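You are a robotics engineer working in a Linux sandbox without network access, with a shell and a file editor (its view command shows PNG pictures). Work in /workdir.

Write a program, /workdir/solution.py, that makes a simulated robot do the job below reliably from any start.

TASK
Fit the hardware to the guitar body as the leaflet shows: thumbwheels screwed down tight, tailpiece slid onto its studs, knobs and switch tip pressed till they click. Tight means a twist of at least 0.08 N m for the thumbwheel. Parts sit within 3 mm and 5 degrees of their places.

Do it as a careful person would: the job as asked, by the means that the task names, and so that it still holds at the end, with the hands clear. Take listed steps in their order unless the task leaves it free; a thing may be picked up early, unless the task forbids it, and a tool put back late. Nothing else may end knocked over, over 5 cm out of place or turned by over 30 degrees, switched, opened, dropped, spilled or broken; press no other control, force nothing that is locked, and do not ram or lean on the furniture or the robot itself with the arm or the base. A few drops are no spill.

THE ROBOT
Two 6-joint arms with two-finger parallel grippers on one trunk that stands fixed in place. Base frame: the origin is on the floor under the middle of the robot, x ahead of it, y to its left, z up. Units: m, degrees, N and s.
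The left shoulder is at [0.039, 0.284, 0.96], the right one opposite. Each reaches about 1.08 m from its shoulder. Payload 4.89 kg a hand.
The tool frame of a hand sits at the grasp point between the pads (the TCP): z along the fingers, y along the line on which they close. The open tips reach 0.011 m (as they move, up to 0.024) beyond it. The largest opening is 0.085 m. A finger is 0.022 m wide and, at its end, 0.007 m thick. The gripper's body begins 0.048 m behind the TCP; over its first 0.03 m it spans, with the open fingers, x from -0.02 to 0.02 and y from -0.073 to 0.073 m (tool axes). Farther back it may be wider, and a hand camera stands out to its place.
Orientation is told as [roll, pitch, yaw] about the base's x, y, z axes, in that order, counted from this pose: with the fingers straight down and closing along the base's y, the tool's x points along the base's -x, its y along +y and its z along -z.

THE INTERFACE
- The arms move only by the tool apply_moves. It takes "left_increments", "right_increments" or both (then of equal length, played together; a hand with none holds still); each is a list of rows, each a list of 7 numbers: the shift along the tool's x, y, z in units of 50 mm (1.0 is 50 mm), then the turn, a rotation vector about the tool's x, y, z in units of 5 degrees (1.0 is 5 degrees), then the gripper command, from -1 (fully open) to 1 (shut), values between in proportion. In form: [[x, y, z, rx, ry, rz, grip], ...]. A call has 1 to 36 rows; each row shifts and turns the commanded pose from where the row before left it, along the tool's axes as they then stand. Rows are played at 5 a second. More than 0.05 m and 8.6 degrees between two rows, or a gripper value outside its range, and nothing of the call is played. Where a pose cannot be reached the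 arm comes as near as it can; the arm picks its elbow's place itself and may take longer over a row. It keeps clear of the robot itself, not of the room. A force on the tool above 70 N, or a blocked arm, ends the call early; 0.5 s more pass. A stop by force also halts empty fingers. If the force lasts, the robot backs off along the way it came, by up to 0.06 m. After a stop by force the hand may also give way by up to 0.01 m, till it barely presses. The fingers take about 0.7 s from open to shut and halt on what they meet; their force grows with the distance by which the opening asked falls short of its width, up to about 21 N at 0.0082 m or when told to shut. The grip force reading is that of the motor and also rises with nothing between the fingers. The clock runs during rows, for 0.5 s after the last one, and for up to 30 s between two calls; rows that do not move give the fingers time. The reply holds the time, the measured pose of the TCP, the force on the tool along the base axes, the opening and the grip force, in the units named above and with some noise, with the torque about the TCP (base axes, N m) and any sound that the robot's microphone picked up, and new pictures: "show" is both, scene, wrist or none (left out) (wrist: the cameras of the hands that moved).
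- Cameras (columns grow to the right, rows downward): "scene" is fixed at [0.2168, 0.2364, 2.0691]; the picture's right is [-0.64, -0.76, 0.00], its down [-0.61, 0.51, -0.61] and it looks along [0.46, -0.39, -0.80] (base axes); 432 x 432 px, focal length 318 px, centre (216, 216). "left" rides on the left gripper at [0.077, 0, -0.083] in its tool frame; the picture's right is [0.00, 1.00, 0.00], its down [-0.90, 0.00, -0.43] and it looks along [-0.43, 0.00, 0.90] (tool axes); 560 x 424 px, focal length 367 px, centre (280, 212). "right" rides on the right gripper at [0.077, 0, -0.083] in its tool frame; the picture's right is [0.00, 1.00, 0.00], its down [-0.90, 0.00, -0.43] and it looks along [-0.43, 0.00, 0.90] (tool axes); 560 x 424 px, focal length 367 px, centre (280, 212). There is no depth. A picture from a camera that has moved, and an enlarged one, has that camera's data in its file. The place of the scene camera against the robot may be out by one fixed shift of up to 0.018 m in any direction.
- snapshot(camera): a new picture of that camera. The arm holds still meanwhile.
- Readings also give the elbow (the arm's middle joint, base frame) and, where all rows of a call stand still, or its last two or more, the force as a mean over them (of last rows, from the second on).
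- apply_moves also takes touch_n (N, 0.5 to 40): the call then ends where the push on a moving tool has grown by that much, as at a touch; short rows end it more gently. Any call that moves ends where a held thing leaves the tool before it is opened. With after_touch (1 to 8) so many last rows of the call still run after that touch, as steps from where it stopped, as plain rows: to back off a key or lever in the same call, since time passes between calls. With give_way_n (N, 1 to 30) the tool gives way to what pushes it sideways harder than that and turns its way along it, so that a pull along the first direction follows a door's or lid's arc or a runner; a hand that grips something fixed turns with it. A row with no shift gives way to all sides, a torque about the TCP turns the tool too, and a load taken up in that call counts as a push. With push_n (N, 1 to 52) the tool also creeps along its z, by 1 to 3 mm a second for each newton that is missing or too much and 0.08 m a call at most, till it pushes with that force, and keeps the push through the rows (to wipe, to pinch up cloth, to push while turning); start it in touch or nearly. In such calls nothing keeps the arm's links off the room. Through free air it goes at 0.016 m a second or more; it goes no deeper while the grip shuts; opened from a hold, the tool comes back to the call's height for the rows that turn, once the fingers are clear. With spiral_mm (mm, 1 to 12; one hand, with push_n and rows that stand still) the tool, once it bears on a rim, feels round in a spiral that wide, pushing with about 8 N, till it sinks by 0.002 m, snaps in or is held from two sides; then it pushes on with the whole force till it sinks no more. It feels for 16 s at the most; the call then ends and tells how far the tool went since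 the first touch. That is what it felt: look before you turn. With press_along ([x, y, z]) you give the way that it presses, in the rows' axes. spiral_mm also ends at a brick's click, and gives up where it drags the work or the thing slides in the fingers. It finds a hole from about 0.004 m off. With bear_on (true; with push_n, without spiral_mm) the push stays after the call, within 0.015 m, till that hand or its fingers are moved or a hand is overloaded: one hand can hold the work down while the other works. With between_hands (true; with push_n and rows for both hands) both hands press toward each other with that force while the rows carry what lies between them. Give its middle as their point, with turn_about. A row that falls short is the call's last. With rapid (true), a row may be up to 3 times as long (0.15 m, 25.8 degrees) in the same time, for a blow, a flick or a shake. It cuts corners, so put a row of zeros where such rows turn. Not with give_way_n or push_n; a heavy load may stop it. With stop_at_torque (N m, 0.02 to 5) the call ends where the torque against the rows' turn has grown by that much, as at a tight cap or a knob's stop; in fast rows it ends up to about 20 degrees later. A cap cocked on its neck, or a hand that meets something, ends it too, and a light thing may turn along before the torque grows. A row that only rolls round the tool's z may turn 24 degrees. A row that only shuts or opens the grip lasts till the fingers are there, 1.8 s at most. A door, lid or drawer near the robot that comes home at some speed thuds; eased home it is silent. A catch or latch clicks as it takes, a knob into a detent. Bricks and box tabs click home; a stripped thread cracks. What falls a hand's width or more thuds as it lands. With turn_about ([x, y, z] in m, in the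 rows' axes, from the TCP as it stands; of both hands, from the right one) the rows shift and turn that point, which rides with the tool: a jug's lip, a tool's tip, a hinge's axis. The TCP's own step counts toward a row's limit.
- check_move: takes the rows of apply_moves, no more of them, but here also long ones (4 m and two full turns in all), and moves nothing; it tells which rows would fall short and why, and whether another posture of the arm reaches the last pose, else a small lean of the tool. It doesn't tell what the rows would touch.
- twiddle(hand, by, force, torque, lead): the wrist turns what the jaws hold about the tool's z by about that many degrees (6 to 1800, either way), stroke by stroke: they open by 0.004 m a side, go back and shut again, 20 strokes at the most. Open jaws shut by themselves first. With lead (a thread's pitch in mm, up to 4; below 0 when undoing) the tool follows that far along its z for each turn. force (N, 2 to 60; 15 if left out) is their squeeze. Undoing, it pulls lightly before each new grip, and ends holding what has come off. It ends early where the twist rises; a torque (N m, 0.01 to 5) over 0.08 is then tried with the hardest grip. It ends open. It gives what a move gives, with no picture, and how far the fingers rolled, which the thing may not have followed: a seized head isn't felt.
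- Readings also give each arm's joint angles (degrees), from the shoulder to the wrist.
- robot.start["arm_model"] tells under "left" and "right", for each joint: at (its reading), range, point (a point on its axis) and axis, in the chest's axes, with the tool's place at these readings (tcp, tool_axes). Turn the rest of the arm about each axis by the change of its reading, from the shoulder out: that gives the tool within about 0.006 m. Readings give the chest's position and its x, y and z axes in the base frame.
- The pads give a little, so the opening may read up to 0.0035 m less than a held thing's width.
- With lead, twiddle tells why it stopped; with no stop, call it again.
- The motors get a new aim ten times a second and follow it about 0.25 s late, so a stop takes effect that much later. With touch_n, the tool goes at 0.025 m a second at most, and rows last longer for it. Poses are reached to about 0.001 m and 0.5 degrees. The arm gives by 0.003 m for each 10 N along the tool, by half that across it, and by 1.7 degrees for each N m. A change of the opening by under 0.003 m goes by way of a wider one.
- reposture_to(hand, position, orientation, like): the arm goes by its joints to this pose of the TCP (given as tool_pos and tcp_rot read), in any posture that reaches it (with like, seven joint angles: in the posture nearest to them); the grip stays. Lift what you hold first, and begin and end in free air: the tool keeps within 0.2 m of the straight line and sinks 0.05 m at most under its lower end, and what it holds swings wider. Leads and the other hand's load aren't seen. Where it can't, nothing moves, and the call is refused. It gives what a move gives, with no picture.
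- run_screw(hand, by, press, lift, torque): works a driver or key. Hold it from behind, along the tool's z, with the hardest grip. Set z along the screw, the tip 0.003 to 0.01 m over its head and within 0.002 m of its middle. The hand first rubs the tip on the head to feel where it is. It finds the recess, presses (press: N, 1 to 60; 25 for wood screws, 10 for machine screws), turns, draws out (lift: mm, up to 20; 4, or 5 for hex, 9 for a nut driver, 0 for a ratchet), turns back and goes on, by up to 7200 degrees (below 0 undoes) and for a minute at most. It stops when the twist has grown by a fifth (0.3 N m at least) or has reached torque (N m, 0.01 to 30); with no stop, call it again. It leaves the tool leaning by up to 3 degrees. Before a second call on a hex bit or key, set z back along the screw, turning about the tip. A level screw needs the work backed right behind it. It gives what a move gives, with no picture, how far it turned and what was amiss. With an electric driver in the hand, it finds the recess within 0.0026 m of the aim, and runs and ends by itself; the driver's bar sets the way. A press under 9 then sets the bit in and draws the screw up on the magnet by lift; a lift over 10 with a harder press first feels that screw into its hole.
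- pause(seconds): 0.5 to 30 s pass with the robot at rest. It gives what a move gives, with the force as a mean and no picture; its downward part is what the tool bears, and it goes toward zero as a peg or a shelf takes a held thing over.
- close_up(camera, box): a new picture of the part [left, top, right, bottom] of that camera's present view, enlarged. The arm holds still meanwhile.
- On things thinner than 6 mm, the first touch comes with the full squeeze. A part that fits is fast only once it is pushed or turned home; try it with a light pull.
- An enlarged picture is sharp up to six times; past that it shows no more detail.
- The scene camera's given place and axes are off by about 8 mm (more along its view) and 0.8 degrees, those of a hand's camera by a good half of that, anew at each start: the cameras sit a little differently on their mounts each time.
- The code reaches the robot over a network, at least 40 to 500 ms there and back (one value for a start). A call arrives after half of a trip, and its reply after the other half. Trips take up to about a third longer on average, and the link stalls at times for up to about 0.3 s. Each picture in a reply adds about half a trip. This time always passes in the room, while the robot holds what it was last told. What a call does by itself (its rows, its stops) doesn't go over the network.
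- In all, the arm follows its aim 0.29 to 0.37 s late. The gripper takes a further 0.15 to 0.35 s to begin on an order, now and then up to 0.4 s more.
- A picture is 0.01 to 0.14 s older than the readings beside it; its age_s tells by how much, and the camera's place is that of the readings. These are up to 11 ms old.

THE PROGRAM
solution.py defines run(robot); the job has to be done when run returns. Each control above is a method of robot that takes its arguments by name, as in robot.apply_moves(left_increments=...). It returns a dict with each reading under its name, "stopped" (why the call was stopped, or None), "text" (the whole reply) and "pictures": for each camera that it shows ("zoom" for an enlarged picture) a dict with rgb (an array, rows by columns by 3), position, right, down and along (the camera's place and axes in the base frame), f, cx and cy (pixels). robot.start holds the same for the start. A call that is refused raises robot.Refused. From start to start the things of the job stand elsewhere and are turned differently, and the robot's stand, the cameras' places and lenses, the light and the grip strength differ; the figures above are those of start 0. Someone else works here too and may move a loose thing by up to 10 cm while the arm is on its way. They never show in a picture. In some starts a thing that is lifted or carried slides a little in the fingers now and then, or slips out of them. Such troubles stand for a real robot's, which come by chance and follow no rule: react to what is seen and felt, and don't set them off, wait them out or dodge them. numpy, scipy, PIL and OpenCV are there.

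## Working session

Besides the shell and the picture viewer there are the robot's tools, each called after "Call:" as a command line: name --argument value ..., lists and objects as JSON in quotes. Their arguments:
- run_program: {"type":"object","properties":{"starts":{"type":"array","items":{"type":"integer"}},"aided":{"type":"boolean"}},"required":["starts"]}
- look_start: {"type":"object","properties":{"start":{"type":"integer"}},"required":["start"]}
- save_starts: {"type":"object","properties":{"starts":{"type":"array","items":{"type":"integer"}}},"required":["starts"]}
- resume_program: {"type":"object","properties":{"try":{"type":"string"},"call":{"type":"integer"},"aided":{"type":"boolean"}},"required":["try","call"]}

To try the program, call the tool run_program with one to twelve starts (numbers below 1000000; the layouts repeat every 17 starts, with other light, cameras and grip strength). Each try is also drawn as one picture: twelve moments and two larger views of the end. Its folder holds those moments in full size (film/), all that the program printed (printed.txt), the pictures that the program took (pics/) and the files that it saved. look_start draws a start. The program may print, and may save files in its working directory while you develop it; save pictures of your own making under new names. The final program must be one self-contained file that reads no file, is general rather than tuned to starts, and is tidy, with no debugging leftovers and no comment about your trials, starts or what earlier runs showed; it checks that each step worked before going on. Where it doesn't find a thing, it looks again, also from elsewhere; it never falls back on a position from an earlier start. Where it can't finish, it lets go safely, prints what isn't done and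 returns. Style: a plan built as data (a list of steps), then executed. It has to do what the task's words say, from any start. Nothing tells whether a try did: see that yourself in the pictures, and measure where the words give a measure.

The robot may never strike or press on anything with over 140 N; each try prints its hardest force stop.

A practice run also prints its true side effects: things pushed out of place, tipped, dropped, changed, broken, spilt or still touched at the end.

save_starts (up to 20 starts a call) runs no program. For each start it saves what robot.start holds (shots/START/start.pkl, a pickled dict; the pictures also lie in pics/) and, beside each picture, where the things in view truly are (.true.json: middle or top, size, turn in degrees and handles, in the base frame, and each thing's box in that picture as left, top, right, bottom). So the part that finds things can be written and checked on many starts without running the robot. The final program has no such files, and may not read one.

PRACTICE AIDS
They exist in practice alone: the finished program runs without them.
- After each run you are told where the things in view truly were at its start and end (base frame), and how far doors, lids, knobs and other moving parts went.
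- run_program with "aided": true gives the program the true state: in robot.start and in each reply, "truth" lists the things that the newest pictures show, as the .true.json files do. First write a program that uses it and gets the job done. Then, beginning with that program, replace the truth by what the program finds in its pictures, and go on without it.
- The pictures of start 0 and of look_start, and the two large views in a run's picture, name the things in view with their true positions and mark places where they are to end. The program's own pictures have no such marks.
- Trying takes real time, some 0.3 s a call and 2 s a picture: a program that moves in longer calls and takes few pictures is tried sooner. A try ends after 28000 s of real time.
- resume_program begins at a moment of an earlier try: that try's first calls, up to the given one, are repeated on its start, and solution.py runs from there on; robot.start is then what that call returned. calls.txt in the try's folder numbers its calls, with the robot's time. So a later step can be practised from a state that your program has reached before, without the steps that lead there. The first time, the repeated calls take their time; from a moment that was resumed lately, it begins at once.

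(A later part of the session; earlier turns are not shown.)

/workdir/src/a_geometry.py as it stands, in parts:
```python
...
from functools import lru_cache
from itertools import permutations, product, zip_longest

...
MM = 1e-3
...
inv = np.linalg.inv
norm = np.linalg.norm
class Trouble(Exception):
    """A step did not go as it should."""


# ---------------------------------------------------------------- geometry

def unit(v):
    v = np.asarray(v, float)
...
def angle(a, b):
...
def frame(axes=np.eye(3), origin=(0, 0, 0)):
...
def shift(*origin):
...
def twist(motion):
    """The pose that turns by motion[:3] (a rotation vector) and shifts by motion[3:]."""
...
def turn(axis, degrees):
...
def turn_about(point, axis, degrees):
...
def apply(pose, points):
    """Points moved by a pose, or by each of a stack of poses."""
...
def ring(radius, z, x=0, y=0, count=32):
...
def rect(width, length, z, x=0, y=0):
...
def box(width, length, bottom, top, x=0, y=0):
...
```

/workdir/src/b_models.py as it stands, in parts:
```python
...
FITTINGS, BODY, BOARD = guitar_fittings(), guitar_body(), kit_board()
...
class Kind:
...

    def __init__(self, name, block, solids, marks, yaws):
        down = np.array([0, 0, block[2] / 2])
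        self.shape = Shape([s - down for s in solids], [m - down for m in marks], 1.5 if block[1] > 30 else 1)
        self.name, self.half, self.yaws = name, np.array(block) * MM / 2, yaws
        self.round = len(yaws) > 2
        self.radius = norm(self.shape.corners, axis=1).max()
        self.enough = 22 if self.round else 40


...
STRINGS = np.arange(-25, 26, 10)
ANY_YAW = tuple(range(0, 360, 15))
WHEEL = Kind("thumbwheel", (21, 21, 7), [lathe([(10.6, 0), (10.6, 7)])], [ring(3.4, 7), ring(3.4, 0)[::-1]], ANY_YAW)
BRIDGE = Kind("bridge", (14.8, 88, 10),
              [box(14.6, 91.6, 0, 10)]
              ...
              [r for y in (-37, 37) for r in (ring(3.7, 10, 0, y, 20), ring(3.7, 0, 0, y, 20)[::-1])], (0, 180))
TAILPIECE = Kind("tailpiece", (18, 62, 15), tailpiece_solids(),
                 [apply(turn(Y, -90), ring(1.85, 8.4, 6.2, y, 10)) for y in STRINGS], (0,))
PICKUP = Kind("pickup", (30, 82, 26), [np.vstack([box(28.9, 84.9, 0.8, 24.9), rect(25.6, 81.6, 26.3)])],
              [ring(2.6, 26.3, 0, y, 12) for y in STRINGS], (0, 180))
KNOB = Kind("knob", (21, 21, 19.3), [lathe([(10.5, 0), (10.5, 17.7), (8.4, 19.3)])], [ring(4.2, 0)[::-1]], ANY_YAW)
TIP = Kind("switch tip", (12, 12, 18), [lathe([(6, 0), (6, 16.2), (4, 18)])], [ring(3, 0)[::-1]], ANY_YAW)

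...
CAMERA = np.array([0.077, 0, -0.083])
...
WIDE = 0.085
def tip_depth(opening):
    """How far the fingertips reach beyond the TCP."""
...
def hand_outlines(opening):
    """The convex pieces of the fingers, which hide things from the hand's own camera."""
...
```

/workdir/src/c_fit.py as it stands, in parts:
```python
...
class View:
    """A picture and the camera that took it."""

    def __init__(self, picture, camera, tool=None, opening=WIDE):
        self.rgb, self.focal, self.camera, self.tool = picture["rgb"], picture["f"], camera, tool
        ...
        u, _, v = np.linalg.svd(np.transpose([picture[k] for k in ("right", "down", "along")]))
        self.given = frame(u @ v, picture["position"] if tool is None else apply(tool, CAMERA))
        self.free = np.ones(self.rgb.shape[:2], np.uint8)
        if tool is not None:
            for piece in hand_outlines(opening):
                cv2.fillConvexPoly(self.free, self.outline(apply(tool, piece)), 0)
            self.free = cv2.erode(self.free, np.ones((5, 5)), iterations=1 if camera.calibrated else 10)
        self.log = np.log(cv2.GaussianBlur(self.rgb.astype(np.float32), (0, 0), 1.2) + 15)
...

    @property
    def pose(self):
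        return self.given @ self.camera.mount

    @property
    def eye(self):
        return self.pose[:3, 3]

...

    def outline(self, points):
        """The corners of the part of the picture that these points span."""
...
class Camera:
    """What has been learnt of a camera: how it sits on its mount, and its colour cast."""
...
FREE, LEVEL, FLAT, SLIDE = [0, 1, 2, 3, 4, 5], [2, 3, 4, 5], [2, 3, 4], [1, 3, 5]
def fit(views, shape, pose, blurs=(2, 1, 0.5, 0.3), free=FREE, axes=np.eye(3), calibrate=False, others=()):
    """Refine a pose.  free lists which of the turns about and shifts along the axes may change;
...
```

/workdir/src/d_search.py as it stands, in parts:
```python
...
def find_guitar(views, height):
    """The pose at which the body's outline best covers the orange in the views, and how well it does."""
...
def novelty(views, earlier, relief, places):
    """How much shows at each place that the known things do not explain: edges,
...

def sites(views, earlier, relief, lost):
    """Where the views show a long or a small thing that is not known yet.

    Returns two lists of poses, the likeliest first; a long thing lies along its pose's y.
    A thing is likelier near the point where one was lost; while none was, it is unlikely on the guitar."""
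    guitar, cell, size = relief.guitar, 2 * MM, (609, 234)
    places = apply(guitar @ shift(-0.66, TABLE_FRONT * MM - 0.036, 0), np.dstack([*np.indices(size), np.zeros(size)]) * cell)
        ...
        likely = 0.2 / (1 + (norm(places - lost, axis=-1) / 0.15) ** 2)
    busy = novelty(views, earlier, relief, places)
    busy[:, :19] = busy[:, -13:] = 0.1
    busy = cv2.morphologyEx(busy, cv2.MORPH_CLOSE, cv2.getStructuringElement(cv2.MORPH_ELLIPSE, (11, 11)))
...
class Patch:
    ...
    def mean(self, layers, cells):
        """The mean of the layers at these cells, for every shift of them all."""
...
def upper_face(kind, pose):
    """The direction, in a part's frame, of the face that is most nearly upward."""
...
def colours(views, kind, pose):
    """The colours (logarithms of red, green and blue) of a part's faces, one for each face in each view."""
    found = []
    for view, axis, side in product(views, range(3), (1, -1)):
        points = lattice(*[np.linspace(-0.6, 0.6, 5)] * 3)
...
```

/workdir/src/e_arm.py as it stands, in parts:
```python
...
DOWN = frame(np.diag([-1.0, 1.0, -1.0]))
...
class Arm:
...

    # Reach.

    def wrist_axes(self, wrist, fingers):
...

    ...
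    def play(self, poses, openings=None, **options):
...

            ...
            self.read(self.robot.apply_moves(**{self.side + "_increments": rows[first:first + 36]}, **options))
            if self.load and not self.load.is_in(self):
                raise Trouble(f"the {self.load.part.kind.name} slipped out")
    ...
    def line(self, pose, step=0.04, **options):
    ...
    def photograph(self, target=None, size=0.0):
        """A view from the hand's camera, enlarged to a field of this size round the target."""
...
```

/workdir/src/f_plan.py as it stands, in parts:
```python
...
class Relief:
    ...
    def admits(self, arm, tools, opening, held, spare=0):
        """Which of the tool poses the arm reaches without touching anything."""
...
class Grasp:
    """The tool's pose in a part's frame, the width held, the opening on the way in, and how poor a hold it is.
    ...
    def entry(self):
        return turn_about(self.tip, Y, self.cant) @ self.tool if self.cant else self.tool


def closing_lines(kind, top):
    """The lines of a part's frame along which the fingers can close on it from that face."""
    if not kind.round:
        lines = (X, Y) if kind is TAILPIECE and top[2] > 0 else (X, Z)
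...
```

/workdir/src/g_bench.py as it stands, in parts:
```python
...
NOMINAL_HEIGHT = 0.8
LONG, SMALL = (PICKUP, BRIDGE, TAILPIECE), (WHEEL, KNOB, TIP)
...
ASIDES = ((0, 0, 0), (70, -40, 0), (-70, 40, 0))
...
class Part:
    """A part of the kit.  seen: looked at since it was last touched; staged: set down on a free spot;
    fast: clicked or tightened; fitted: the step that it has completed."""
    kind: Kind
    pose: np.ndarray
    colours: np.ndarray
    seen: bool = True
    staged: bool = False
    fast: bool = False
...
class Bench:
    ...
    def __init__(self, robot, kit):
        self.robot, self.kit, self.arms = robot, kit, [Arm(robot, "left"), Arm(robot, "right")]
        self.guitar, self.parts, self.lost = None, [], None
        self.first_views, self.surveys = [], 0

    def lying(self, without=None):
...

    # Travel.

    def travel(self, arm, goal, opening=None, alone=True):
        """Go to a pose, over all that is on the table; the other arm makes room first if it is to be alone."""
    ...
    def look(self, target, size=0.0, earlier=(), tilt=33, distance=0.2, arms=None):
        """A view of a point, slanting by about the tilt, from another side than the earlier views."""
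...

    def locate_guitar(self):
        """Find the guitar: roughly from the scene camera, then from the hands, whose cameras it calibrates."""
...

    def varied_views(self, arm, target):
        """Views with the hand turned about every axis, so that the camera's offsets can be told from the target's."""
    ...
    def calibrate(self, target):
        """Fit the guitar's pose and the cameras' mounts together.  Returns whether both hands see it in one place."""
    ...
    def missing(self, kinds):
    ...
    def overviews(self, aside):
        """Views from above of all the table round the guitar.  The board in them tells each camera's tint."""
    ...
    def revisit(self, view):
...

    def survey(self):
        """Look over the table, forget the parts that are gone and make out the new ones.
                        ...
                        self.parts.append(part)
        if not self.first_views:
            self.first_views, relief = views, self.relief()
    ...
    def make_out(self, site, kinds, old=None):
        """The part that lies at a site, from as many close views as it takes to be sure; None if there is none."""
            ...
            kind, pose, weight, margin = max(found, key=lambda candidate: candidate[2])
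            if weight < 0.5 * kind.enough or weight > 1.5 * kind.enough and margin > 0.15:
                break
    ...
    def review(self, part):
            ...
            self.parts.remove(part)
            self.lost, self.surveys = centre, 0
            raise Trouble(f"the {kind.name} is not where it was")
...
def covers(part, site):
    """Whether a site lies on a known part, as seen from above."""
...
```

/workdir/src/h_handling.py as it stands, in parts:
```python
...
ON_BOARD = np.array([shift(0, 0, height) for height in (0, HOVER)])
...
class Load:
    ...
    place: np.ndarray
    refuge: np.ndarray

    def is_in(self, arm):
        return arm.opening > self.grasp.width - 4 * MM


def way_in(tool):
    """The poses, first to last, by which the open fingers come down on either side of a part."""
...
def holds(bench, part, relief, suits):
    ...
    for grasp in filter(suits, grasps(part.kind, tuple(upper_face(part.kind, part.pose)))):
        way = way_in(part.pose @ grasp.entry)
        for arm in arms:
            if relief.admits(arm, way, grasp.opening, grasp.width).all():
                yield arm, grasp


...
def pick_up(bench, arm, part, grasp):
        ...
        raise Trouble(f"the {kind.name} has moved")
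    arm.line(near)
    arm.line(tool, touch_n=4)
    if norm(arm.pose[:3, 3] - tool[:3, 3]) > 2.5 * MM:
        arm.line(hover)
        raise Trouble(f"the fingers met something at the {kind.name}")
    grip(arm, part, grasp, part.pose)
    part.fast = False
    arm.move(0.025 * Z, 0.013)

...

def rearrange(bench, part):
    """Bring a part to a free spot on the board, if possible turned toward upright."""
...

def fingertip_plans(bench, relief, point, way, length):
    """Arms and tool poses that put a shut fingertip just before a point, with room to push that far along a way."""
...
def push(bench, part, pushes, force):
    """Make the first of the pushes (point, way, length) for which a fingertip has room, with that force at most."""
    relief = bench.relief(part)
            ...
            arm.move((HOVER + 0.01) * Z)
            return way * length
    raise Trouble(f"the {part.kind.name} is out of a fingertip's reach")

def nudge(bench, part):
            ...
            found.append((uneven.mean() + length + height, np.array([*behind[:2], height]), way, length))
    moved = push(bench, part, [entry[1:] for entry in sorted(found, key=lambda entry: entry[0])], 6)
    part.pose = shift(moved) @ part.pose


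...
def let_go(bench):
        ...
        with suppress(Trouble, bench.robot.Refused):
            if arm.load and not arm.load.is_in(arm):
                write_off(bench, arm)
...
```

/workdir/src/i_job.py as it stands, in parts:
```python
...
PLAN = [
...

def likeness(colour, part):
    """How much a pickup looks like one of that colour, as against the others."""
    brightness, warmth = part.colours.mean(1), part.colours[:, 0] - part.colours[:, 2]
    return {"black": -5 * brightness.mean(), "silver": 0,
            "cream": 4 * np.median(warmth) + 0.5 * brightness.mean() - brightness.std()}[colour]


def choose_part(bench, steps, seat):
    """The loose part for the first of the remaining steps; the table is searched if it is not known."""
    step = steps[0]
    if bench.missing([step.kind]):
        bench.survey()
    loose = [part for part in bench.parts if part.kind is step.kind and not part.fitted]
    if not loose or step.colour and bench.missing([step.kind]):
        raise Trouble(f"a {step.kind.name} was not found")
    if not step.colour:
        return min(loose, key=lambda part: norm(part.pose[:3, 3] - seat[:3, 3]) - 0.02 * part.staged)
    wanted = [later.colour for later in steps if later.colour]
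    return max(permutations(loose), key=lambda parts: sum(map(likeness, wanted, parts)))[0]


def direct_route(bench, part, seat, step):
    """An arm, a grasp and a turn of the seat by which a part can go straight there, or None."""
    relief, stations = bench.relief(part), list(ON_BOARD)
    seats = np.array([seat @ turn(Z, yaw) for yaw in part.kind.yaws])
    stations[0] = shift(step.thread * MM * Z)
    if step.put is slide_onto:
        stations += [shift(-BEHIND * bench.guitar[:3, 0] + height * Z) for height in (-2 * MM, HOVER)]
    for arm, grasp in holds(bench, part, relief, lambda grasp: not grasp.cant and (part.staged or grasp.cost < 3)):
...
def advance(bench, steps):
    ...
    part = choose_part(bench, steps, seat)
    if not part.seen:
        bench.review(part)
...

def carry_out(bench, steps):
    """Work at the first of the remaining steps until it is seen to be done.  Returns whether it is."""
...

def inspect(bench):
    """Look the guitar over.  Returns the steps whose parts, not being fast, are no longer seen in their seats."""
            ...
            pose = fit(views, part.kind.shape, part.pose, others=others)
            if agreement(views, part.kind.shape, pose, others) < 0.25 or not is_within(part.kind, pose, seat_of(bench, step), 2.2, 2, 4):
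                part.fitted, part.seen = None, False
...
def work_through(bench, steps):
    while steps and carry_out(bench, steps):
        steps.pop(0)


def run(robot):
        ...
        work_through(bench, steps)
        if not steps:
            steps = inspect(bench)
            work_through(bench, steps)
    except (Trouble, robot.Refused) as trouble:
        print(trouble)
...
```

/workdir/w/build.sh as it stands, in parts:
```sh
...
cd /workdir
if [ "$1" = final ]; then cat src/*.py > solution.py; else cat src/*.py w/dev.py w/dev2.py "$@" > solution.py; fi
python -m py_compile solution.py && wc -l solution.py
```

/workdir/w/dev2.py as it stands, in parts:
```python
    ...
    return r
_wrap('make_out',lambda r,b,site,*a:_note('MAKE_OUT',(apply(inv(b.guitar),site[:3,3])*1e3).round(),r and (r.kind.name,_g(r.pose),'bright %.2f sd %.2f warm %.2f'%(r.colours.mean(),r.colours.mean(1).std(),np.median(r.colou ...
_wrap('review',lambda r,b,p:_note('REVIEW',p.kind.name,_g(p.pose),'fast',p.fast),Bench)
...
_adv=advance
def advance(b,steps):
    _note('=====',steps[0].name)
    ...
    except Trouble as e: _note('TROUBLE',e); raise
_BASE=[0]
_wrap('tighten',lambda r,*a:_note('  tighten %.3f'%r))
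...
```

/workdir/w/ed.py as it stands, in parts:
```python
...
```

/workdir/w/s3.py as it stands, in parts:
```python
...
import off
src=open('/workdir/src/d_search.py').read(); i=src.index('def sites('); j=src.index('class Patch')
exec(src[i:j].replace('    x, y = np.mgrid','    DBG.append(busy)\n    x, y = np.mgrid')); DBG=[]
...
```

```bash
cd /workdir; cp -r src w/src_v3; python - <<'E'
import sys; sys.path.insert(0,'w')
from ed import sub
sub('src/a_geometry.py',('''    """A step did not go as it should."""
''','''    """A step did not go as it should."""


class Stuck(Exception):
    """There is no way to go on."""
'''))
sub('src/b_models.py',
 ('''[np.vstack([box(28.9, 84.9, 0.8, 24.9), rect(25.6, 81.6, 26.3)])],
              [ring(2.6, 26.3, 0, y, 12) for y in STRINGS], (0, 180))''',
  '''
              [np.vstack([rect(26.2, 82.2, 0), rect(30, 86, 3), rect(28.9, 84.9, 24.9), rect(25.6, 81.6, 26.3)])],
              [ring(2.6, 26.3, 0, y, 12) for y in STRINGS], (0, 180))'''),
 ('(30, 82, 26), \n','(30, 82, 26),\n'),
 ('self.enough = 22 if self.round else 40','self.enough = np.interp(self.radius / MM, (11, 14, 45), (16, 22, 34))'))
sub('src/c_fit.py',
 ('''    """A picture and the camera that took it."""

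    def __init__(self, picture, camera, tool=None, opening=WIDE):''','''    """A picture, the hand camera that took it, and the tool's pose at the time."""

    def __init__(self, picture, camera, tool, opening):'''),
 ('picture["position"] if tool is None else apply(tool, CAMERA))','apply(tool, CAMERA))'),
 ('''        if tool is not None:
            for piece in hand_outlines(opening):
                cv2.fillConvexPoly(self.free, self.outline(apply(tool, piece)), 0)
            self.free = cv2.erode(''','''        for piece in hand_outlines(opening):
            cv2.fillConvexPoly(self.free, self.outline(apply(tool, piece)), 0)
        self.free = cv2.erode('''))
sub('src/d_search.py',
 ('def sites(views, earlier, relief, lost):','def sites(views, earlier, relief, lost, empty):'),
 ('''while none was, it is unlikely on the guitar."""''','''while none was, it is unlikely on the guitar.
    It is less likely at the points that were found empty."""'''),
 ('''    busy = novelty(views, earlier, relief, places)
''','''    for point in empty:
        likely -= 0.12 * (norm((places - point)[..., :2], axis=-1) < 0.02)
    busy = novelty(views, earlier, relief, places)
'''),
 ('''    """The colours (logarithms of red, green and blue) of a part's faces, one for each face in each view."""
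    found = []
    for view, axis, side in product(views, range(3), (1, -1)):''','''    """The colours (logarithms of red, green and blue) of a part's sides and top, one for each face in each view."""
    found = []
    for view, (axis, side) in product(views, ((0, 1), (0, -1), (1, 1), (1, -1), (2, 1))):'''))
sub('src/g_bench.py',
 ('''fitted: the step that it has completed."""
    kind: Kind
    pose: np.ndarray
    colours: np.ndarray
''','''fitted: the step that it has completed."""
    kind: Kind
    pose: np.ndarray
    shades: np.ndarray
    colour: str = None
'''),
 ('''        self.guitar, self.parts, self.lost = None, [], None
        self.first_views, self.surveys = [], 0
''','''        self.guitar, self.parts, self.first_views = None, [], []
        self.lost, self.surveys, self.empty, self.vain = None, 0, [], []
'''),
 ('''    # Travel.
''','''    def in_vain(self, point, line):
        """Whether the fingers have already worked at this point, along about this line, to no avail."""
        return any(norm(point - earlier) < 5 * MM and abs(line @ along) > 0.9 for earlier, along in self.vain)

    # Travel.
'''),
 (('    def locate_guitar(self):','    def varied_views'),'''    def look_ahead(self, arm, attempt):
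        """A view from high up, out over the table."""
        yaw = arm.sign * (-10, 15, -25, 30)[attempt]
        self.travel(arm, shift(0.5, 0.24 * arm.sign, 1.1) @ turn(Z, yaw) @ turn(Y, -25) @ DOWN, WIDE, alone=False)
        return arm.photograph()

    def locate_guitar(self):
        """Find the guitar, first from afar and then from above, and calibrate the cameras on it."""
        for attempt in range(4):
            for arm in self.arms:
                arm.camera = Camera()
            pose, score = find_guitar([self.look_ahead(arm, attempt) for arm in self.arms], NOMINAL_HEIGHT)
            if score < 0.35:
                continue
            self.guitar = pose
            views = [self.look(pose[:3, 3] + arm.sign * (0.05 + 0.05 * attempt) * Y, distance=0.42, arms=[arm])
                     for arm in self.arms]
            pose, score = find_guitar(views, NOMINAL_HEIGHT)
            self.guitar = fit(views, BODY, pose, (12, 10, 8, 6, 4), FLAT)
            if score > 0.45 and self.calibrate(apply(self.guitar, (0.015 * attempt - 0.06) * X)):
                return
        raise Stuck("the guitar was not found")

'''),
 (('    def survey(self):','        if not self.first_views:'),'''    def survey(self, wanted):
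        """Look over the table, forget the parts that are gone and make out new ones of the wanted kinds.

        After a loss it looks for what has changed since the first time; then it looks from other places."""
        earlier = [] if self.surveys % 3 else self.first_views
        views = [self.revisit(view) for view in earlier] or self.overviews(ASIDES[self.surveys % 3])
        self.parts = [part for part in self.parts if part.fitted or agreement(views, part.kind.shape, part.pose) > 0.09]
        self.surveys, known = self.surveys + 1, len(self.parts)
        for kinds, places in zip((LONG, SMALL), sites(views, earlier, self.relief(), self.lost, self.empty)):
            misses = 0
            for site in places:
                if misses == 12 or not self.missing(set(kinds) & set(wanted)):
                    break
                if any(covers(part, site) for part in self.parts[known:]):
                    continue
                part = self.make_out(site, kinds)
                if part and self.missing([part.kind]):
                    self.parts.append(part)
                else:
                    self.empty.append(site[:3, 3])
                    misses += 1
'''),
 ('self.lost, self.surveys = centre, 0','self.lost, self.surveys, self.empty = centre, 0, []'),
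 ('if weight < 0.5 * kind.enough or weight > 1.5 * kind.enough and margin > 0.15:','if weight < 0.6 * kind.enough or weight > 1.7 * kind.enough and margin > 0.15:'))
sub('src/h_handling.py',
 ('''    def is_in(self, arm):
        return arm.opening > self.grasp.width - 4 * MM

''',''),
 ('''    refuge: np.ndarray

''','''    refuge: np.ndarray

'''),
 ('''        way = way_in(part.pose @ grasp.entry)
        for arm in arms:
            if relief.admits(arm, way, grasp.opening, grasp.width).all():
                yield arm, grasp
''','''        way = way_in(part.pose @ grasp.entry)
        for arm in arms:
            if relief.admits(arm, way, grasp.opening, grasp.width).all() and not bench.in_vain(*grasp.contact(part.pose)):
                yield arm, grasp
'''),
 ('''    arm.line(near)
    arm.line(tool, touch_n=4)
''','''    bench.vain.append(grasp.contact(part.pose))
    arm.line(near)
    arm.line(tool, touch_n=4)
'''),
 ('''    grip(arm, part, grasp, part.pose)
''','''    grip(arm, part, grasp, part.pose)
    bench.vain.pop()
'''),
 (('def rearrange(bench, part):','def fingertip_plans'),'''def pinch_plans(bench, part):
    """Ways to lift a wedged long part by its edges, with upright fingers, and to lay it on a free spot."""
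    relief, side = bench.relief(part), unit(np.cross(part.pose[:3, 1], Z))
    level = frame(np.c_[side, np.cross(Z, side), Z], part.pose[:3, 3])
    corners = apply(inv(level) @ part.pose, part.kind.shape.corners)
    width, (left, right) = np.ptp(corners[:, 0]), corners[corners[:, 0].argsort()[[0, -1]]]
    goals = free_spots(bench, part.kind, relief) @ shift(-corners[:, 2].min() * Z) @ inv(level) @ part.pose
    for height, lean, along, yaw, arm in product(range(-7, 3), (0, 16, 32), (0, -14, 14), (90, -90), bench.arms):
        corner = np.array([6 * MM * np.sign(lean), 0, tip_depth(width) - 5 * MM])
        tool = (level @ shift((left[0] + right[0]) / 2, along * MM, (height + 5) * MM)
                @ turn(Z, yaw) @ turn(Y, 180 - lean) @ shift(-corner))
        grasp = Grasp(inv(part.pose) @ tool, width, width + 0.008)
        if relief.admits(arm, way_in(tool), grasp.opening, width).all() and not bench.in_vain(*grasp.contact(part.pose)):
            for goal in deliverable(relief, arm, grasp, goals, ON_BOARD)[:1]:
                yield arm, grasp, goal


def rearrange(bench, part):
    """Bring a part to a free spot on the board, if possible turned toward upright."""
    face = upper_face(part.kind, part.pose)
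    if not part.kind.round and face[2] < 0.5 and not face[1]:
        for plan in hand_over_plans(bench, part):
            return hand_over(bench, part, *plan)
    wedged = not part.kind.round and angle(part.pose[:3, :3] @ face, Z) > 15
    for arm, grasp, goal in chain(restage_plans(bench, part, lambda grasp: next_faces(part.kind, face, grasp)),
                                  restage_plans(bench, part, lambda grasp: [face]),
                                  pinch_plans(bench, part) if wedged else ()):
        pick_up(bench, arm, part, grasp)
        return set_down(bench, arm, goal)
    return nudge(bench, part)


'''),
 ('''    """Make the first of the pushes (point, way, length) for which a fingertip has room, with that force at most."""''',
  '''    """Make, and return, the first of the pushes (point, way, length) that a fingertip has room for, with that force at most."""'''),
 ('            return way * length\n','            return point, way, length\n'),
 ('''    moved = push(bench, part, [entry[1:] for entry in sorted(found, key=lambda entry: entry[0])], 6)
    part.pose = shift(moved) @ part.pose
''','''    pushes = [entry[1:] for entry in sorted(found, key=lambda entry: entry[0]) if not bench.in_vain(*entry[1:3])]
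    point, way, length = push(bench, part, pushes, 6)
    bench.vain.append((point, way))
    part.pose = shift(way * length / 2) @ part.pose
'''),
 ('if arm.load and not arm.load.is_in(arm):','if arm.load and arm.empty:'))
sub('src/e_arm.py',('if self.load and not self.load.is_in(self):','if self.load and self.empty:'),
 ('''    # Reach.
''','''    @property
    def empty(self):
        """Whether the fingers have shut on nothing."""
        return self.opening < 3 * MM

    # Reach.
'''))
sub('src/f_plan.py',('''        return turn_about(self.tip, Y, self.cant) @ self.tool if self.cant else self.tool
''','''        return turn_about(self.tip, Y, self.cant) @ self.tool if self.cant else self.tool

    def contact(self, pose):
        """The point between the fingertips and the line on which they close, on a part at this pose."""
        return apply(pose, self.tip), (pose @ self.tool)[:3, 1]
'''))
sub('src/a_geometry.py',('import permutations, product','import chain, permutations, product'))
sub('src/i_job.py',
 (('def likeness(','def direct_route'),'''def likeness(colour, part):
    """How much a pickup looks like one of that colour, as against the others."""
    brightness, warmth = part.shades.mean(1), part.shades[:, 0] - part.shades[:, 2]
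    return {"black": -5 * brightness.mean(), "silver": 0,
            "cream": 4 * np.median(warmth) + 0.5 * brightness.mean() - brightness.std()}[colour]


def name_colours(pickups):
    """Share out the colours that no pickup has yet among the pickups that have none."""
    unnamed = [part for part in pickups if not part.colour]
    spare = {step.colour for step in PLAN if step.colour} - {part.colour for part in pickups}
    for part, colour in zip(unnamed, max(permutations(spare), key=lambda names: sum(map(likeness, names, unnamed)))):
        part.colour = colour


def choose_part(bench, step, seat):
    """The loose part for a step; the table is searched while any of its kind is missing."""
    while bench.missing([step.kind]) and bench.surveys < 5:
        bench.survey([step.kind] if bench.first_views else bench.kit)
    if not bench.missing([PICKUP]):
        name_colours([part for part in bench.parts if part.kind is PICKUP])
    loose = [part for part in bench.parts if (part.kind, part.colour) == (step.kind, step.colour) and not part.fitted]
    if not loose:
        raise Stuck(f"the {step.name} was not found")
    return min(loose, key=lambda part: norm(part.pose[:3, 3] - seat[:3, 3]) - 0.02 * part.staged)


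'''),
 (('def advance(','    if not part.seen:'),'''def advance(bench, step):
    """Do the next thing that a step needs.  Returns whether the step is seen to be done."""
    seat = seat_of(bench, step)
    part = choose_part(bench, step, seat)
'''),
 (('def carry_out(','def inspect'),'''def carry_out(bench, step):
    """Work at a step until it is seen to be done."""
    bench.vain, bench.surveys = [], min(bench.surveys, 3)
    for _ in range(20):
        try:
            if advance(bench, step):
                return
        except (Trouble, bench.robot.Refused) as trouble:
            print(f"{step.name}: {trouble}")
            let_go(bench)
    raise Stuck(f"the {step.name} could not be fitted")


'''),
 ('''    while steps and carry_out(bench, steps):
        steps.pop(0)
''','''    """Carry out the steps in their order, striking each off the list when it is done."""
    while steps:
        carry_out(bench, steps[0])
        steps.pop(0)
'''),
 ('''        if not steps:
            steps = inspect(bench)
            work_through(bench, steps)
    except (Trouble, robot.Refused) as trouble:''','''        steps = inspect(bench)
        work_through(bench, steps)
    except (Stuck, Trouble, robot.Refused) as trouble:'''),
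 ('2.2, 2, 4):','2.2, 2, 8):'))
sub('w/dev2.py',('r.colours.mean(),r.colours.mean(1).std(),np.median(r.colours[:,0]-r.colours[:,2])','r.shades.mean(),r.shades.mean(1).std(),np.median(r.shades[:,0]-r.shades[:,2])'),
 (('def advance(b,steps):','_BASE=[0]'),'''def advance(b,step):
    _note('=====',step.name)
    try: return _adv(b,step)
    except Trouble as e: _note('TROUBLE',e); raise
'''))
E
sed -n '/^class Load/,/^def way_in/p' src/h_handling.py; grep -n 'View(' src/*.py; w/build.sh; cd w; python -c "
from off import *
print([(k.name,round(k.enough)) for k in KINDS.values()])"
```

```text
class Load:
    """A held part, its pose in the tool's frame, and a pose in which it can always be put back."""
    part: Part
    grasp: Grasp
    place: np.ndarray
    refuge: np.ndarray


def way_in(tool):
src/e_arm.py:137:        return View(picture, self.camera, self.pose, self.opening)
1933 solution.py
[('pickup', 34), ('bridge', 34), ('tailpiece', 34), ('knob', 22), ('switch tip', 16), ('thumbwheel', 16)]
```

```bash
cd /workdir; python - <<'E'
import sys; sys.path.insert(0,'w')
from ed import sub
sub('src/b_models.py',
 ('def __init__(self, name, block, solids, marks, yaws):','def __init__(self, name, block, enough, solids, marks, yaws):'),
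 ('self.name, self.half, self.yaws = name, np.array(block) * MM / 2, yaws','self.name, self.half, self.enough, self.yaws = name, np.array(block) * MM / 2, enough, yaws'),
 ('        self.enough = np.interp(self.radius / MM, (11, 14, 45), (16, 22, 34))\n',''),
 ('"thumbwheel", (21, 21, 7),','"thumbwheel", (21, 21, 7), 24,'),('(14.8, 88, 10),','(14.8, 88, 10), 36,'),('(18, 62, 15),','(18, 62, 15), 34,'),
 ('(30, 82, 26),','(30, 82, 26), 34,'),('(21, 21, 19.3),','(21, 21, 19.3), 22,'),('(12, 12, 18),','(12, 12, 18), 18,'))
E
cat w/p1.py; cat > w/x2.py <<'E'


def work_through(b,steps):
    print('guitar',_show(b.guitar)); raise Stuck('test')
E
w/build.sh w/x2.py
```

```text
from off import *
st=pickle.load(open('/workdir/shots/0/start.pkl','rb'))
class Rb: start=st; Refused=KeyError
def gd(G): return 'c%.1f %s%slean%.0f op%.0f off%.0f'%(G.cost,'cant%d '%G.cant if G.cant else '','END ' if G.width>.05 else '',min(angle(G.tool[:3,2],a) for a in(X,-X,Z,-Z)),(G.opening-G.width)*500,apply(G.tool,.02*Z)[1]*1e3)
class Done(Exception): pass
log=[]
def pick_up(bench,arm,part,grasp): log.append(arm.side[0]+' '+gd(grasp)); arm.load=Load(part,grasp,inv(grasp.tool),part.pose)
def set_down(bench,arm,goal): p=arm.load.part; p.pose=goal; p.staged=True; arm.load=None; log.append('stage%s'%(apply(inv(bench.guitar),goal[:3,3])[:2]*1e3).round())
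def hand_over(B,part,*pl): log.append('HO %s %s > %s'%(pl[0].side[0],gd(pl[1]),gd(pl[3]))); part.pose=pl[4]; part.staged=True
import off; off.hand_over=hand_over; off.pick_up=pick_up; off.set_down=set_down
def mk(L):
    g=gtrue(L); B=Bench(Rb,[s.kind for s in PLAN]); B.guitar=g; R=Relief(g,[]); B.names={}
    for nm,k,p in gt(L):
        up=p[:3,:3]@upper_face(k,p)
        if angle(up,Z)<5: p=turn_about(p[:3,3],np.cross(up,Z),angle(up,Z))@p
        gap=R.gap(apply(p,k.shape.points),R.inner)
        if abs(gap)<.003: p=shift(-gap*Z)@p
        P=Part(k,p,None); B.parts.append(P); B.names[P]=nm
    return B
if __name__=='__main__':
  for L in map(int,sys.argv[1:]):
    B=mk(L); t=time.time(); out=[]
    for step in PLAN:
        seat=B.guitar@shift(np.multiply(step.seat,MM)+step.kind.half*Z); log.clear()
        part=min([p for p in B.parts if p.kind is step.kind and not p.fitted and (not step.colour or step.colour in B.names[p])],key=lambda p:norm(p.pose[:3,3]-seat[:3,3]))
        try:
            for i in range(5):
                face=upper_face(part.kind,part.pose)
                if face[2]>.5 and (r:=direct_route(B,part,seat,step)): log.append(r[0].side[0]+' '+gd(r[1])); break
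                else: rearrange(B,part)
            else: log.append('LOOP')
        except Trouble as e: log.append('!!! %s %s %s'%(e,show(inv(B.guitar)@part.pose),rp(part.pose)))
        part.pose=seat; part.fitted=True
        if step.thread: a,s=longest_stroke(B,part,seat); out.append('stroke %s %d lean %.0f'%(a.side[0],len(s)*8-8,angle(s[0][:3,2],-Z)))
        if len(log)>1 or '!' in log[0] or float(log[0].split()[1][1:])>2.5: out.append('\n   '+step.name+': '+' | '.join(log))
    print(L,B.guitar[:2,3],'%.0fs'%(time.time()-t),' '.join(out),flush=True)
1936 solution.py
```

Call:
run_program --starts '[21,0,15,5]'

```text
start 21: the program ran to its end; ended at 91 s after 36 calls; force stops 0; side effects: none; picture: runs/019_start21/film.png
truly, at the start (base frame, m): cream pickup middle [0.807, 0.26, 0.767], turned 87.0 degrees; black pickup middle [0.782, 0.374, 0.753], turned 92.0 degrees; silver pickup middle [0.685, 0.216, 0.767], turned -153.0 degrees; saddle bridge middle [0.809, -0.323, 0.761], turned 52.0 degrees; tailpiece middle [0.651, -0.31, 0.749], turned -20.0 degrees; thumbwheel middle [0.705, -0.305, 0.765], turned -90.0 degrees; thumbwheel middle [0.705, -0.375, 0.765], turned -90.0 degrees; dome knob middle [0.676, -0.21, 0.763], turned 6.0 degrees; dome knob middle [0.959, -0.395, 0.763], turned -105.0 degrees; switch tip middle [0.652, -0.404, 0.749], turned 131.0 degrees; blue kit board middle [0.855, -0.04, 0.753], turned -90.0 degrees
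truly, at the end (base frame, m): black pickup middle [0.782, 0.374, 0.753], turned 92.0 degrees; saddle bridge middle [0.809, -0.323, 0.761], turned 52.0 degrees; tailpiece middle [0.651, -0.31, 0.749], turned -20.0 degrees; thumbwheel middle [0.705, -0.375, 0.765], turned -90.0 degrees; dome knob middle [0.676, -0.21, 0.763], turned 6.0 degrees; switch tip middle [0.652, -0.404, 0.749], turned 131.0 degrees
guitar [884.7 -92.2 796. ] r[ -0.   -0.  -90.2]
test
Not done: near thumbwheel, far thumbwheel, bridge, tailpiece, silver pickup, black pickup, cream pickup, switch tip, first knob, second knob
real 108 cpu 9 sim 91.3 pics 16

start 0: the program ran to its end; ended at 84 s after 36 calls; force stops 0; side effects: none; picture: runs/019_start0/film.png
truly, at the start (base frame, m): cream pickup middle [0.721, 0.448, 0.767], turned 128.0 degrees; black pickup middle [0.694, 0.312, 0.753], turned -168.0 degrees; silver pickup middle [0.857, 0.344, 0.767], turned -112.0 degrees; saddle bridge middle [0.985, -0.287, 0.764], turned -136.0 degrees; tailpiece middle [0.702, -0.309, 0.747], turned -4.0 degrees; thumbwheel middle [0.755, -0.205, 0.765], turned -90.0 degrees; thumbwheel middle [0.755, -0.275, 0.765], turned -90.0 degrees; dome knob middle [0.821, -0.186, 0.763], turned 157.0 degrees; switch tip middle [0.733, -0.169, 0.763], turned -152.0 degrees
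truly, at the end (base frame, m): cream pickup middle [0.721, 0.448, 0.767], turned 128.0 degrees; black pickup middle [0.694, 0.312, 0.753], turned -168.0 degrees; silver pickup middle [0.857, 0.344, 0.767], turned -112.0 degrees; saddle bridge middle [0.985, -0.287, 0.764], turned -136.0 degrees; tailpiece middle [0.702, -0.309, 0.747], turned -4.0 degrees; thumbwheel middle [0.755, -0.205, 0.765], turned -90.0 degrees; thumbwheel middle [0.755, -0.275, 0.765], turned -90.0 degrees; dome knob middle [0.791, -0.369, 0.749], turned -171.0 degrees; dome knob middle [0.821, -0.186, 0.763], turned 157.0 degrees; switch tip middle [0.733, -0.169, 0.763], turned -152.0 degrees
guitar [934.8   8.2 795.9] r[ -0.   -0.  -90.1]
test
Not done: near thumbwheel, far thumbwheel, bridge, tailpiece, silver pickup, black pickup, cream pickup, switch tip, first knob, second knob
real 106 cpu 8 sim 83.7 pics 16

start 15: the program ran to its end; ended at 89 s after 36 calls; force stops 0; side effects: none; picture: runs/019_start15/film.png
truly, at the start (base frame, m): cream pickup middle [0.832, 0.277, 0.767], turned 58.0 degrees; black pickup middle [0.673, 0.315, 0.764], turned -164.0 degrees; silver pickup middle [0.654, 0.088, 0.762], turned 154.0 degrees; saddle bridge middle [0.939, -0.399, 0.764], turned 93.0 degrees; tailpiece middle [0.803, -0.474, 0.761], turned -76.0 degrees; thumbwheel middle [0.705, -0.355, 0.765], turned -90.0 degrees; thumbwheel middle [0.705, -0.425, 0.765], turned -90.0 degrees; dome knob middle [0.691, -0.122, 0.763], turned -112.0 degrees; dome knob middle [0.819, -0.412, 0.763], turned -74.0 degrees; switch tip middle [0.656, -0.506, 0.749], turned -19.0 degrees
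truly, at the end (base frame, m): cream pickup middle [0.832, 0.277, 0.767], turned 58.0 degrees; black pickup middle [0.673, 0.315, 0.764], turned -164.0 degrees; silver pickup middle [0.654, 0.088, 0.762], turned 154.0 degrees; saddle bridge middle [0.939, -0.399, 0.764], turned 93.0 degrees; tailpiece middle [0.803, -0.474, 0.761], turned -76.0 degrees; thumbwheel middle [0.705, -0.355, 0.765], turned -90.0 degrees; thumbwheel middle [0.705, -0.425, 0.765], turned -90.0 degrees; dome knob middle [0.691, -0.122, 0.763], turned -112.0 degrees; dome knob middle [0.819, -0.412, 0.763], turned -74.0 degrees; switch tip middle [0.656, -0.506, 0.749], turned -19.0 degrees
guitar [ 885.1 -141.9  795.8] r[  0.    0.  -89.9]
test
Not done: near thumbwheel, far thumbwheel, bridge, tailpiece, silver pickup, black pickup, cream pickup, switch tip, first knob, second knob
real 112 cpu 8 sim 88.4 pics 16

start 5: the program ran to its end; ended at 83 s after 36 calls; force stops 0; side effects: none; picture: runs/019_start5/film.png
truly, at the start (base frame, m): cream pickup middle [0.654, 0.527, 0.762], turned -36.0 degrees; black pickup middle [0.812, 0.382, 0.767], turned -101.0 degrees; silver pickup middle [0.755, 0.495, 0.767], turned 18.0 degrees; saddle bridge middle [0.85, -0.153, 0.761], turned -92.0 degrees; tailpiece middle [0.597, -0.27, 0.749], turned -173.0 degrees; thumbwheel middle [0.655, -0.155, 0.765], turned -90.0 degrees; thumbwheel middle [0.655, -0.225, 0.765], turned -90.0 degrees; dome knob middle [0.715, -0.298, 0.749], turned 75.0 degrees; dome knob middle [0.677, -0.271, 0.763], turned 100.0 degrees; switch tip middle [0.584, 0.025, 0.749], turned -127.0 degrees; guitar body middle [0.835, 0.115, 0.786], turned -90.0 degrees; blue kit board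 middle [0.805, 0.11, 0.753], turned -90.0 degrees
truly, at the end (base frame, m): cream pickup middle [0.654, 0.527, 0.762], turned -36.0 degrees; black pickup middle [0.812, 0.382, 0.767], turned -101.0 degrees; silver pickup middle [0.755, 0.495, 0.767], turned 18.0 degrees; saddle bridge middle [0.85, -0.153, 0.761], turned -92.0 degrees; tailpiece middle [0.597, -0.27, 0.749], turned -173.0 degrees; thumbwheel middle [0.655, -0.225, 0.765], turned -90.0 degrees; dome knob middle [0.677, -0.271, 0.763], turned 100.0 degrees
guitar [835.1  58.  795.6] r[  0.   0. -90.]
test
Not done: near thumbwheel, far thumbwheel, bridge, tailpiece, silver pickup, black pickup, cream pickup, switch tip, first knob, second knob
real 104 cpu 8 sim 83.3 pics 16
```

```bash
cd /workdir; grep -h 'find_guitar\|agreement cal' runs/019*/spy.txt | cut -c1-90; w/build.sh; cd w; cat > p2.py <<'E'
from p1 import *
B=mk(6); g=B.guitar
pk=[p for p in B.parts if p.kind is PICKUP][0]
for pos,r in (([-45.3,2,4.2],[0,-45,0]),([-48,0,4],[0,-35,0]),([0,0,3.5],[0,25,0]),([48,0,4.2],[0,52,0])):
    pk.pose=g@shift(np.array(pos)*MM)@twist([*np.radians(r),0,0,0]); log.clear(); t=time.time()
    print(pos,r,[(a.side,round(G.width*1e3,1),(apply(inv(g),G.contact(pk.pose)[0])*1e3).round(1),show(inv(g)@goal)) for a,G,goal in [next(pinch_plans(B,pk),None)]if a])
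    try: rearrange(B,pk)
    except Exception as e: log.append(repr(e))
    print('   ',log,'%.0fs'%(time.time()-t))
E
timeout 400 python p2.py
```

```text
    >> find_guitar [915.   5. 800.] r[ -0.  -0. -90.] 0.79
    >> find_guitar [925.  10. 800.] r[ -0.  -0. -90.] 0.80
    >>   agreement calibrate 0.40 [ 2.1  5.5 -4.1] r[ 0.   0.  -0.3] tilt0
    >>   agreement calibrate 0.42 [ 0.2 -0.2 -0. ] r[ 0.   0.  -0.1] tilt0
    >> find_guitar [ 865. -140.  800.] r[ -0.  -0. -90.] 0.82
    >> find_guitar [ 880. -140.  800.] r[ -0.  -0. -92.] 0.69
    >>   agreement calibrate 0.48 [ 2.   0.4 -4.3] r[0.  0.  0.9] tilt0
    >>   agreement calibrate 0.52 [-0.2  0.   0.2] r[ 0.  0. -0.] tilt0
    >> find_guitar [860. -95. 800.] r[ -0.  -0. -90.] 0.83
    >> find_guitar [870. -95. 800.] r[ -0.  -0. -90.] 0.74
    >>   agreement calibrate 0.45 [ 4.4  6.8 -4.2] r[ 0.   0.  -0.3] tilt0
    >>   agreement calibrate 0.44 [-0.1 -0.4  0.3] r[ 0.   0.  -0.3] tilt0
    >> find_guitar [810.  55. 800.] r[ -0.  -0. -90.] 0.78
    >> find_guitar [825.  55. 800.] r[ -0.  -0. -90.] 0.83
    >>   agreement calibrate 0.40 [ 2.   1.1 -4.5] r[ 0.   0.  -0.1] tilt0
    >>   agreement calibrate 0.46 [-0.   0.6  0. ] r[0.  0.  0.2] tilt0
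1932 solution.py
[-45.3, 2, 4.2] [0, -45, 0] [('left', np.float64(37.1), array([-45.4,   8.3,   5.9]), '[ 140.  -140.   -23.5] r[-23.5 -40.7 -56.8]')]
    ['l c0.0 lean47 op4 off6', 'stage[ 140. -140.]'] 16s
[-48, 0, 4] [0, -35, 0] [('left', np.float64(36.8), array([-48.2,   0. ,   5. ]), '[ 140.  -140.   -23.8] r[ 36.5 -21.  115.6]')]
    ['l c0.0 lean35 op4 off0', 'stage[ 140. -140.]'] 14s
[0, 0, 3.5] [0, 25, 0] [('left', np.float64(35.9), array([0.2, 0. , 4.5]), '[ 140.  -140.   -24.7] r[-26.1  15.1 117.8]')]
    ['l c2.7 lean16 op3 off4', 'stage[ 140. -140.]'] 1s
[48, 0, 4.2] [0, 52, 0] [('right', np.float64(36.7), array([48. ,  0. ,  4.2]), '[ 140.  -140.   -23.7] r[-53.8  31.1 110.3]')]
    ['l c4.7 cant24 lean0 op6 off0', 'stage[ 140. -140.]'] 6s
```

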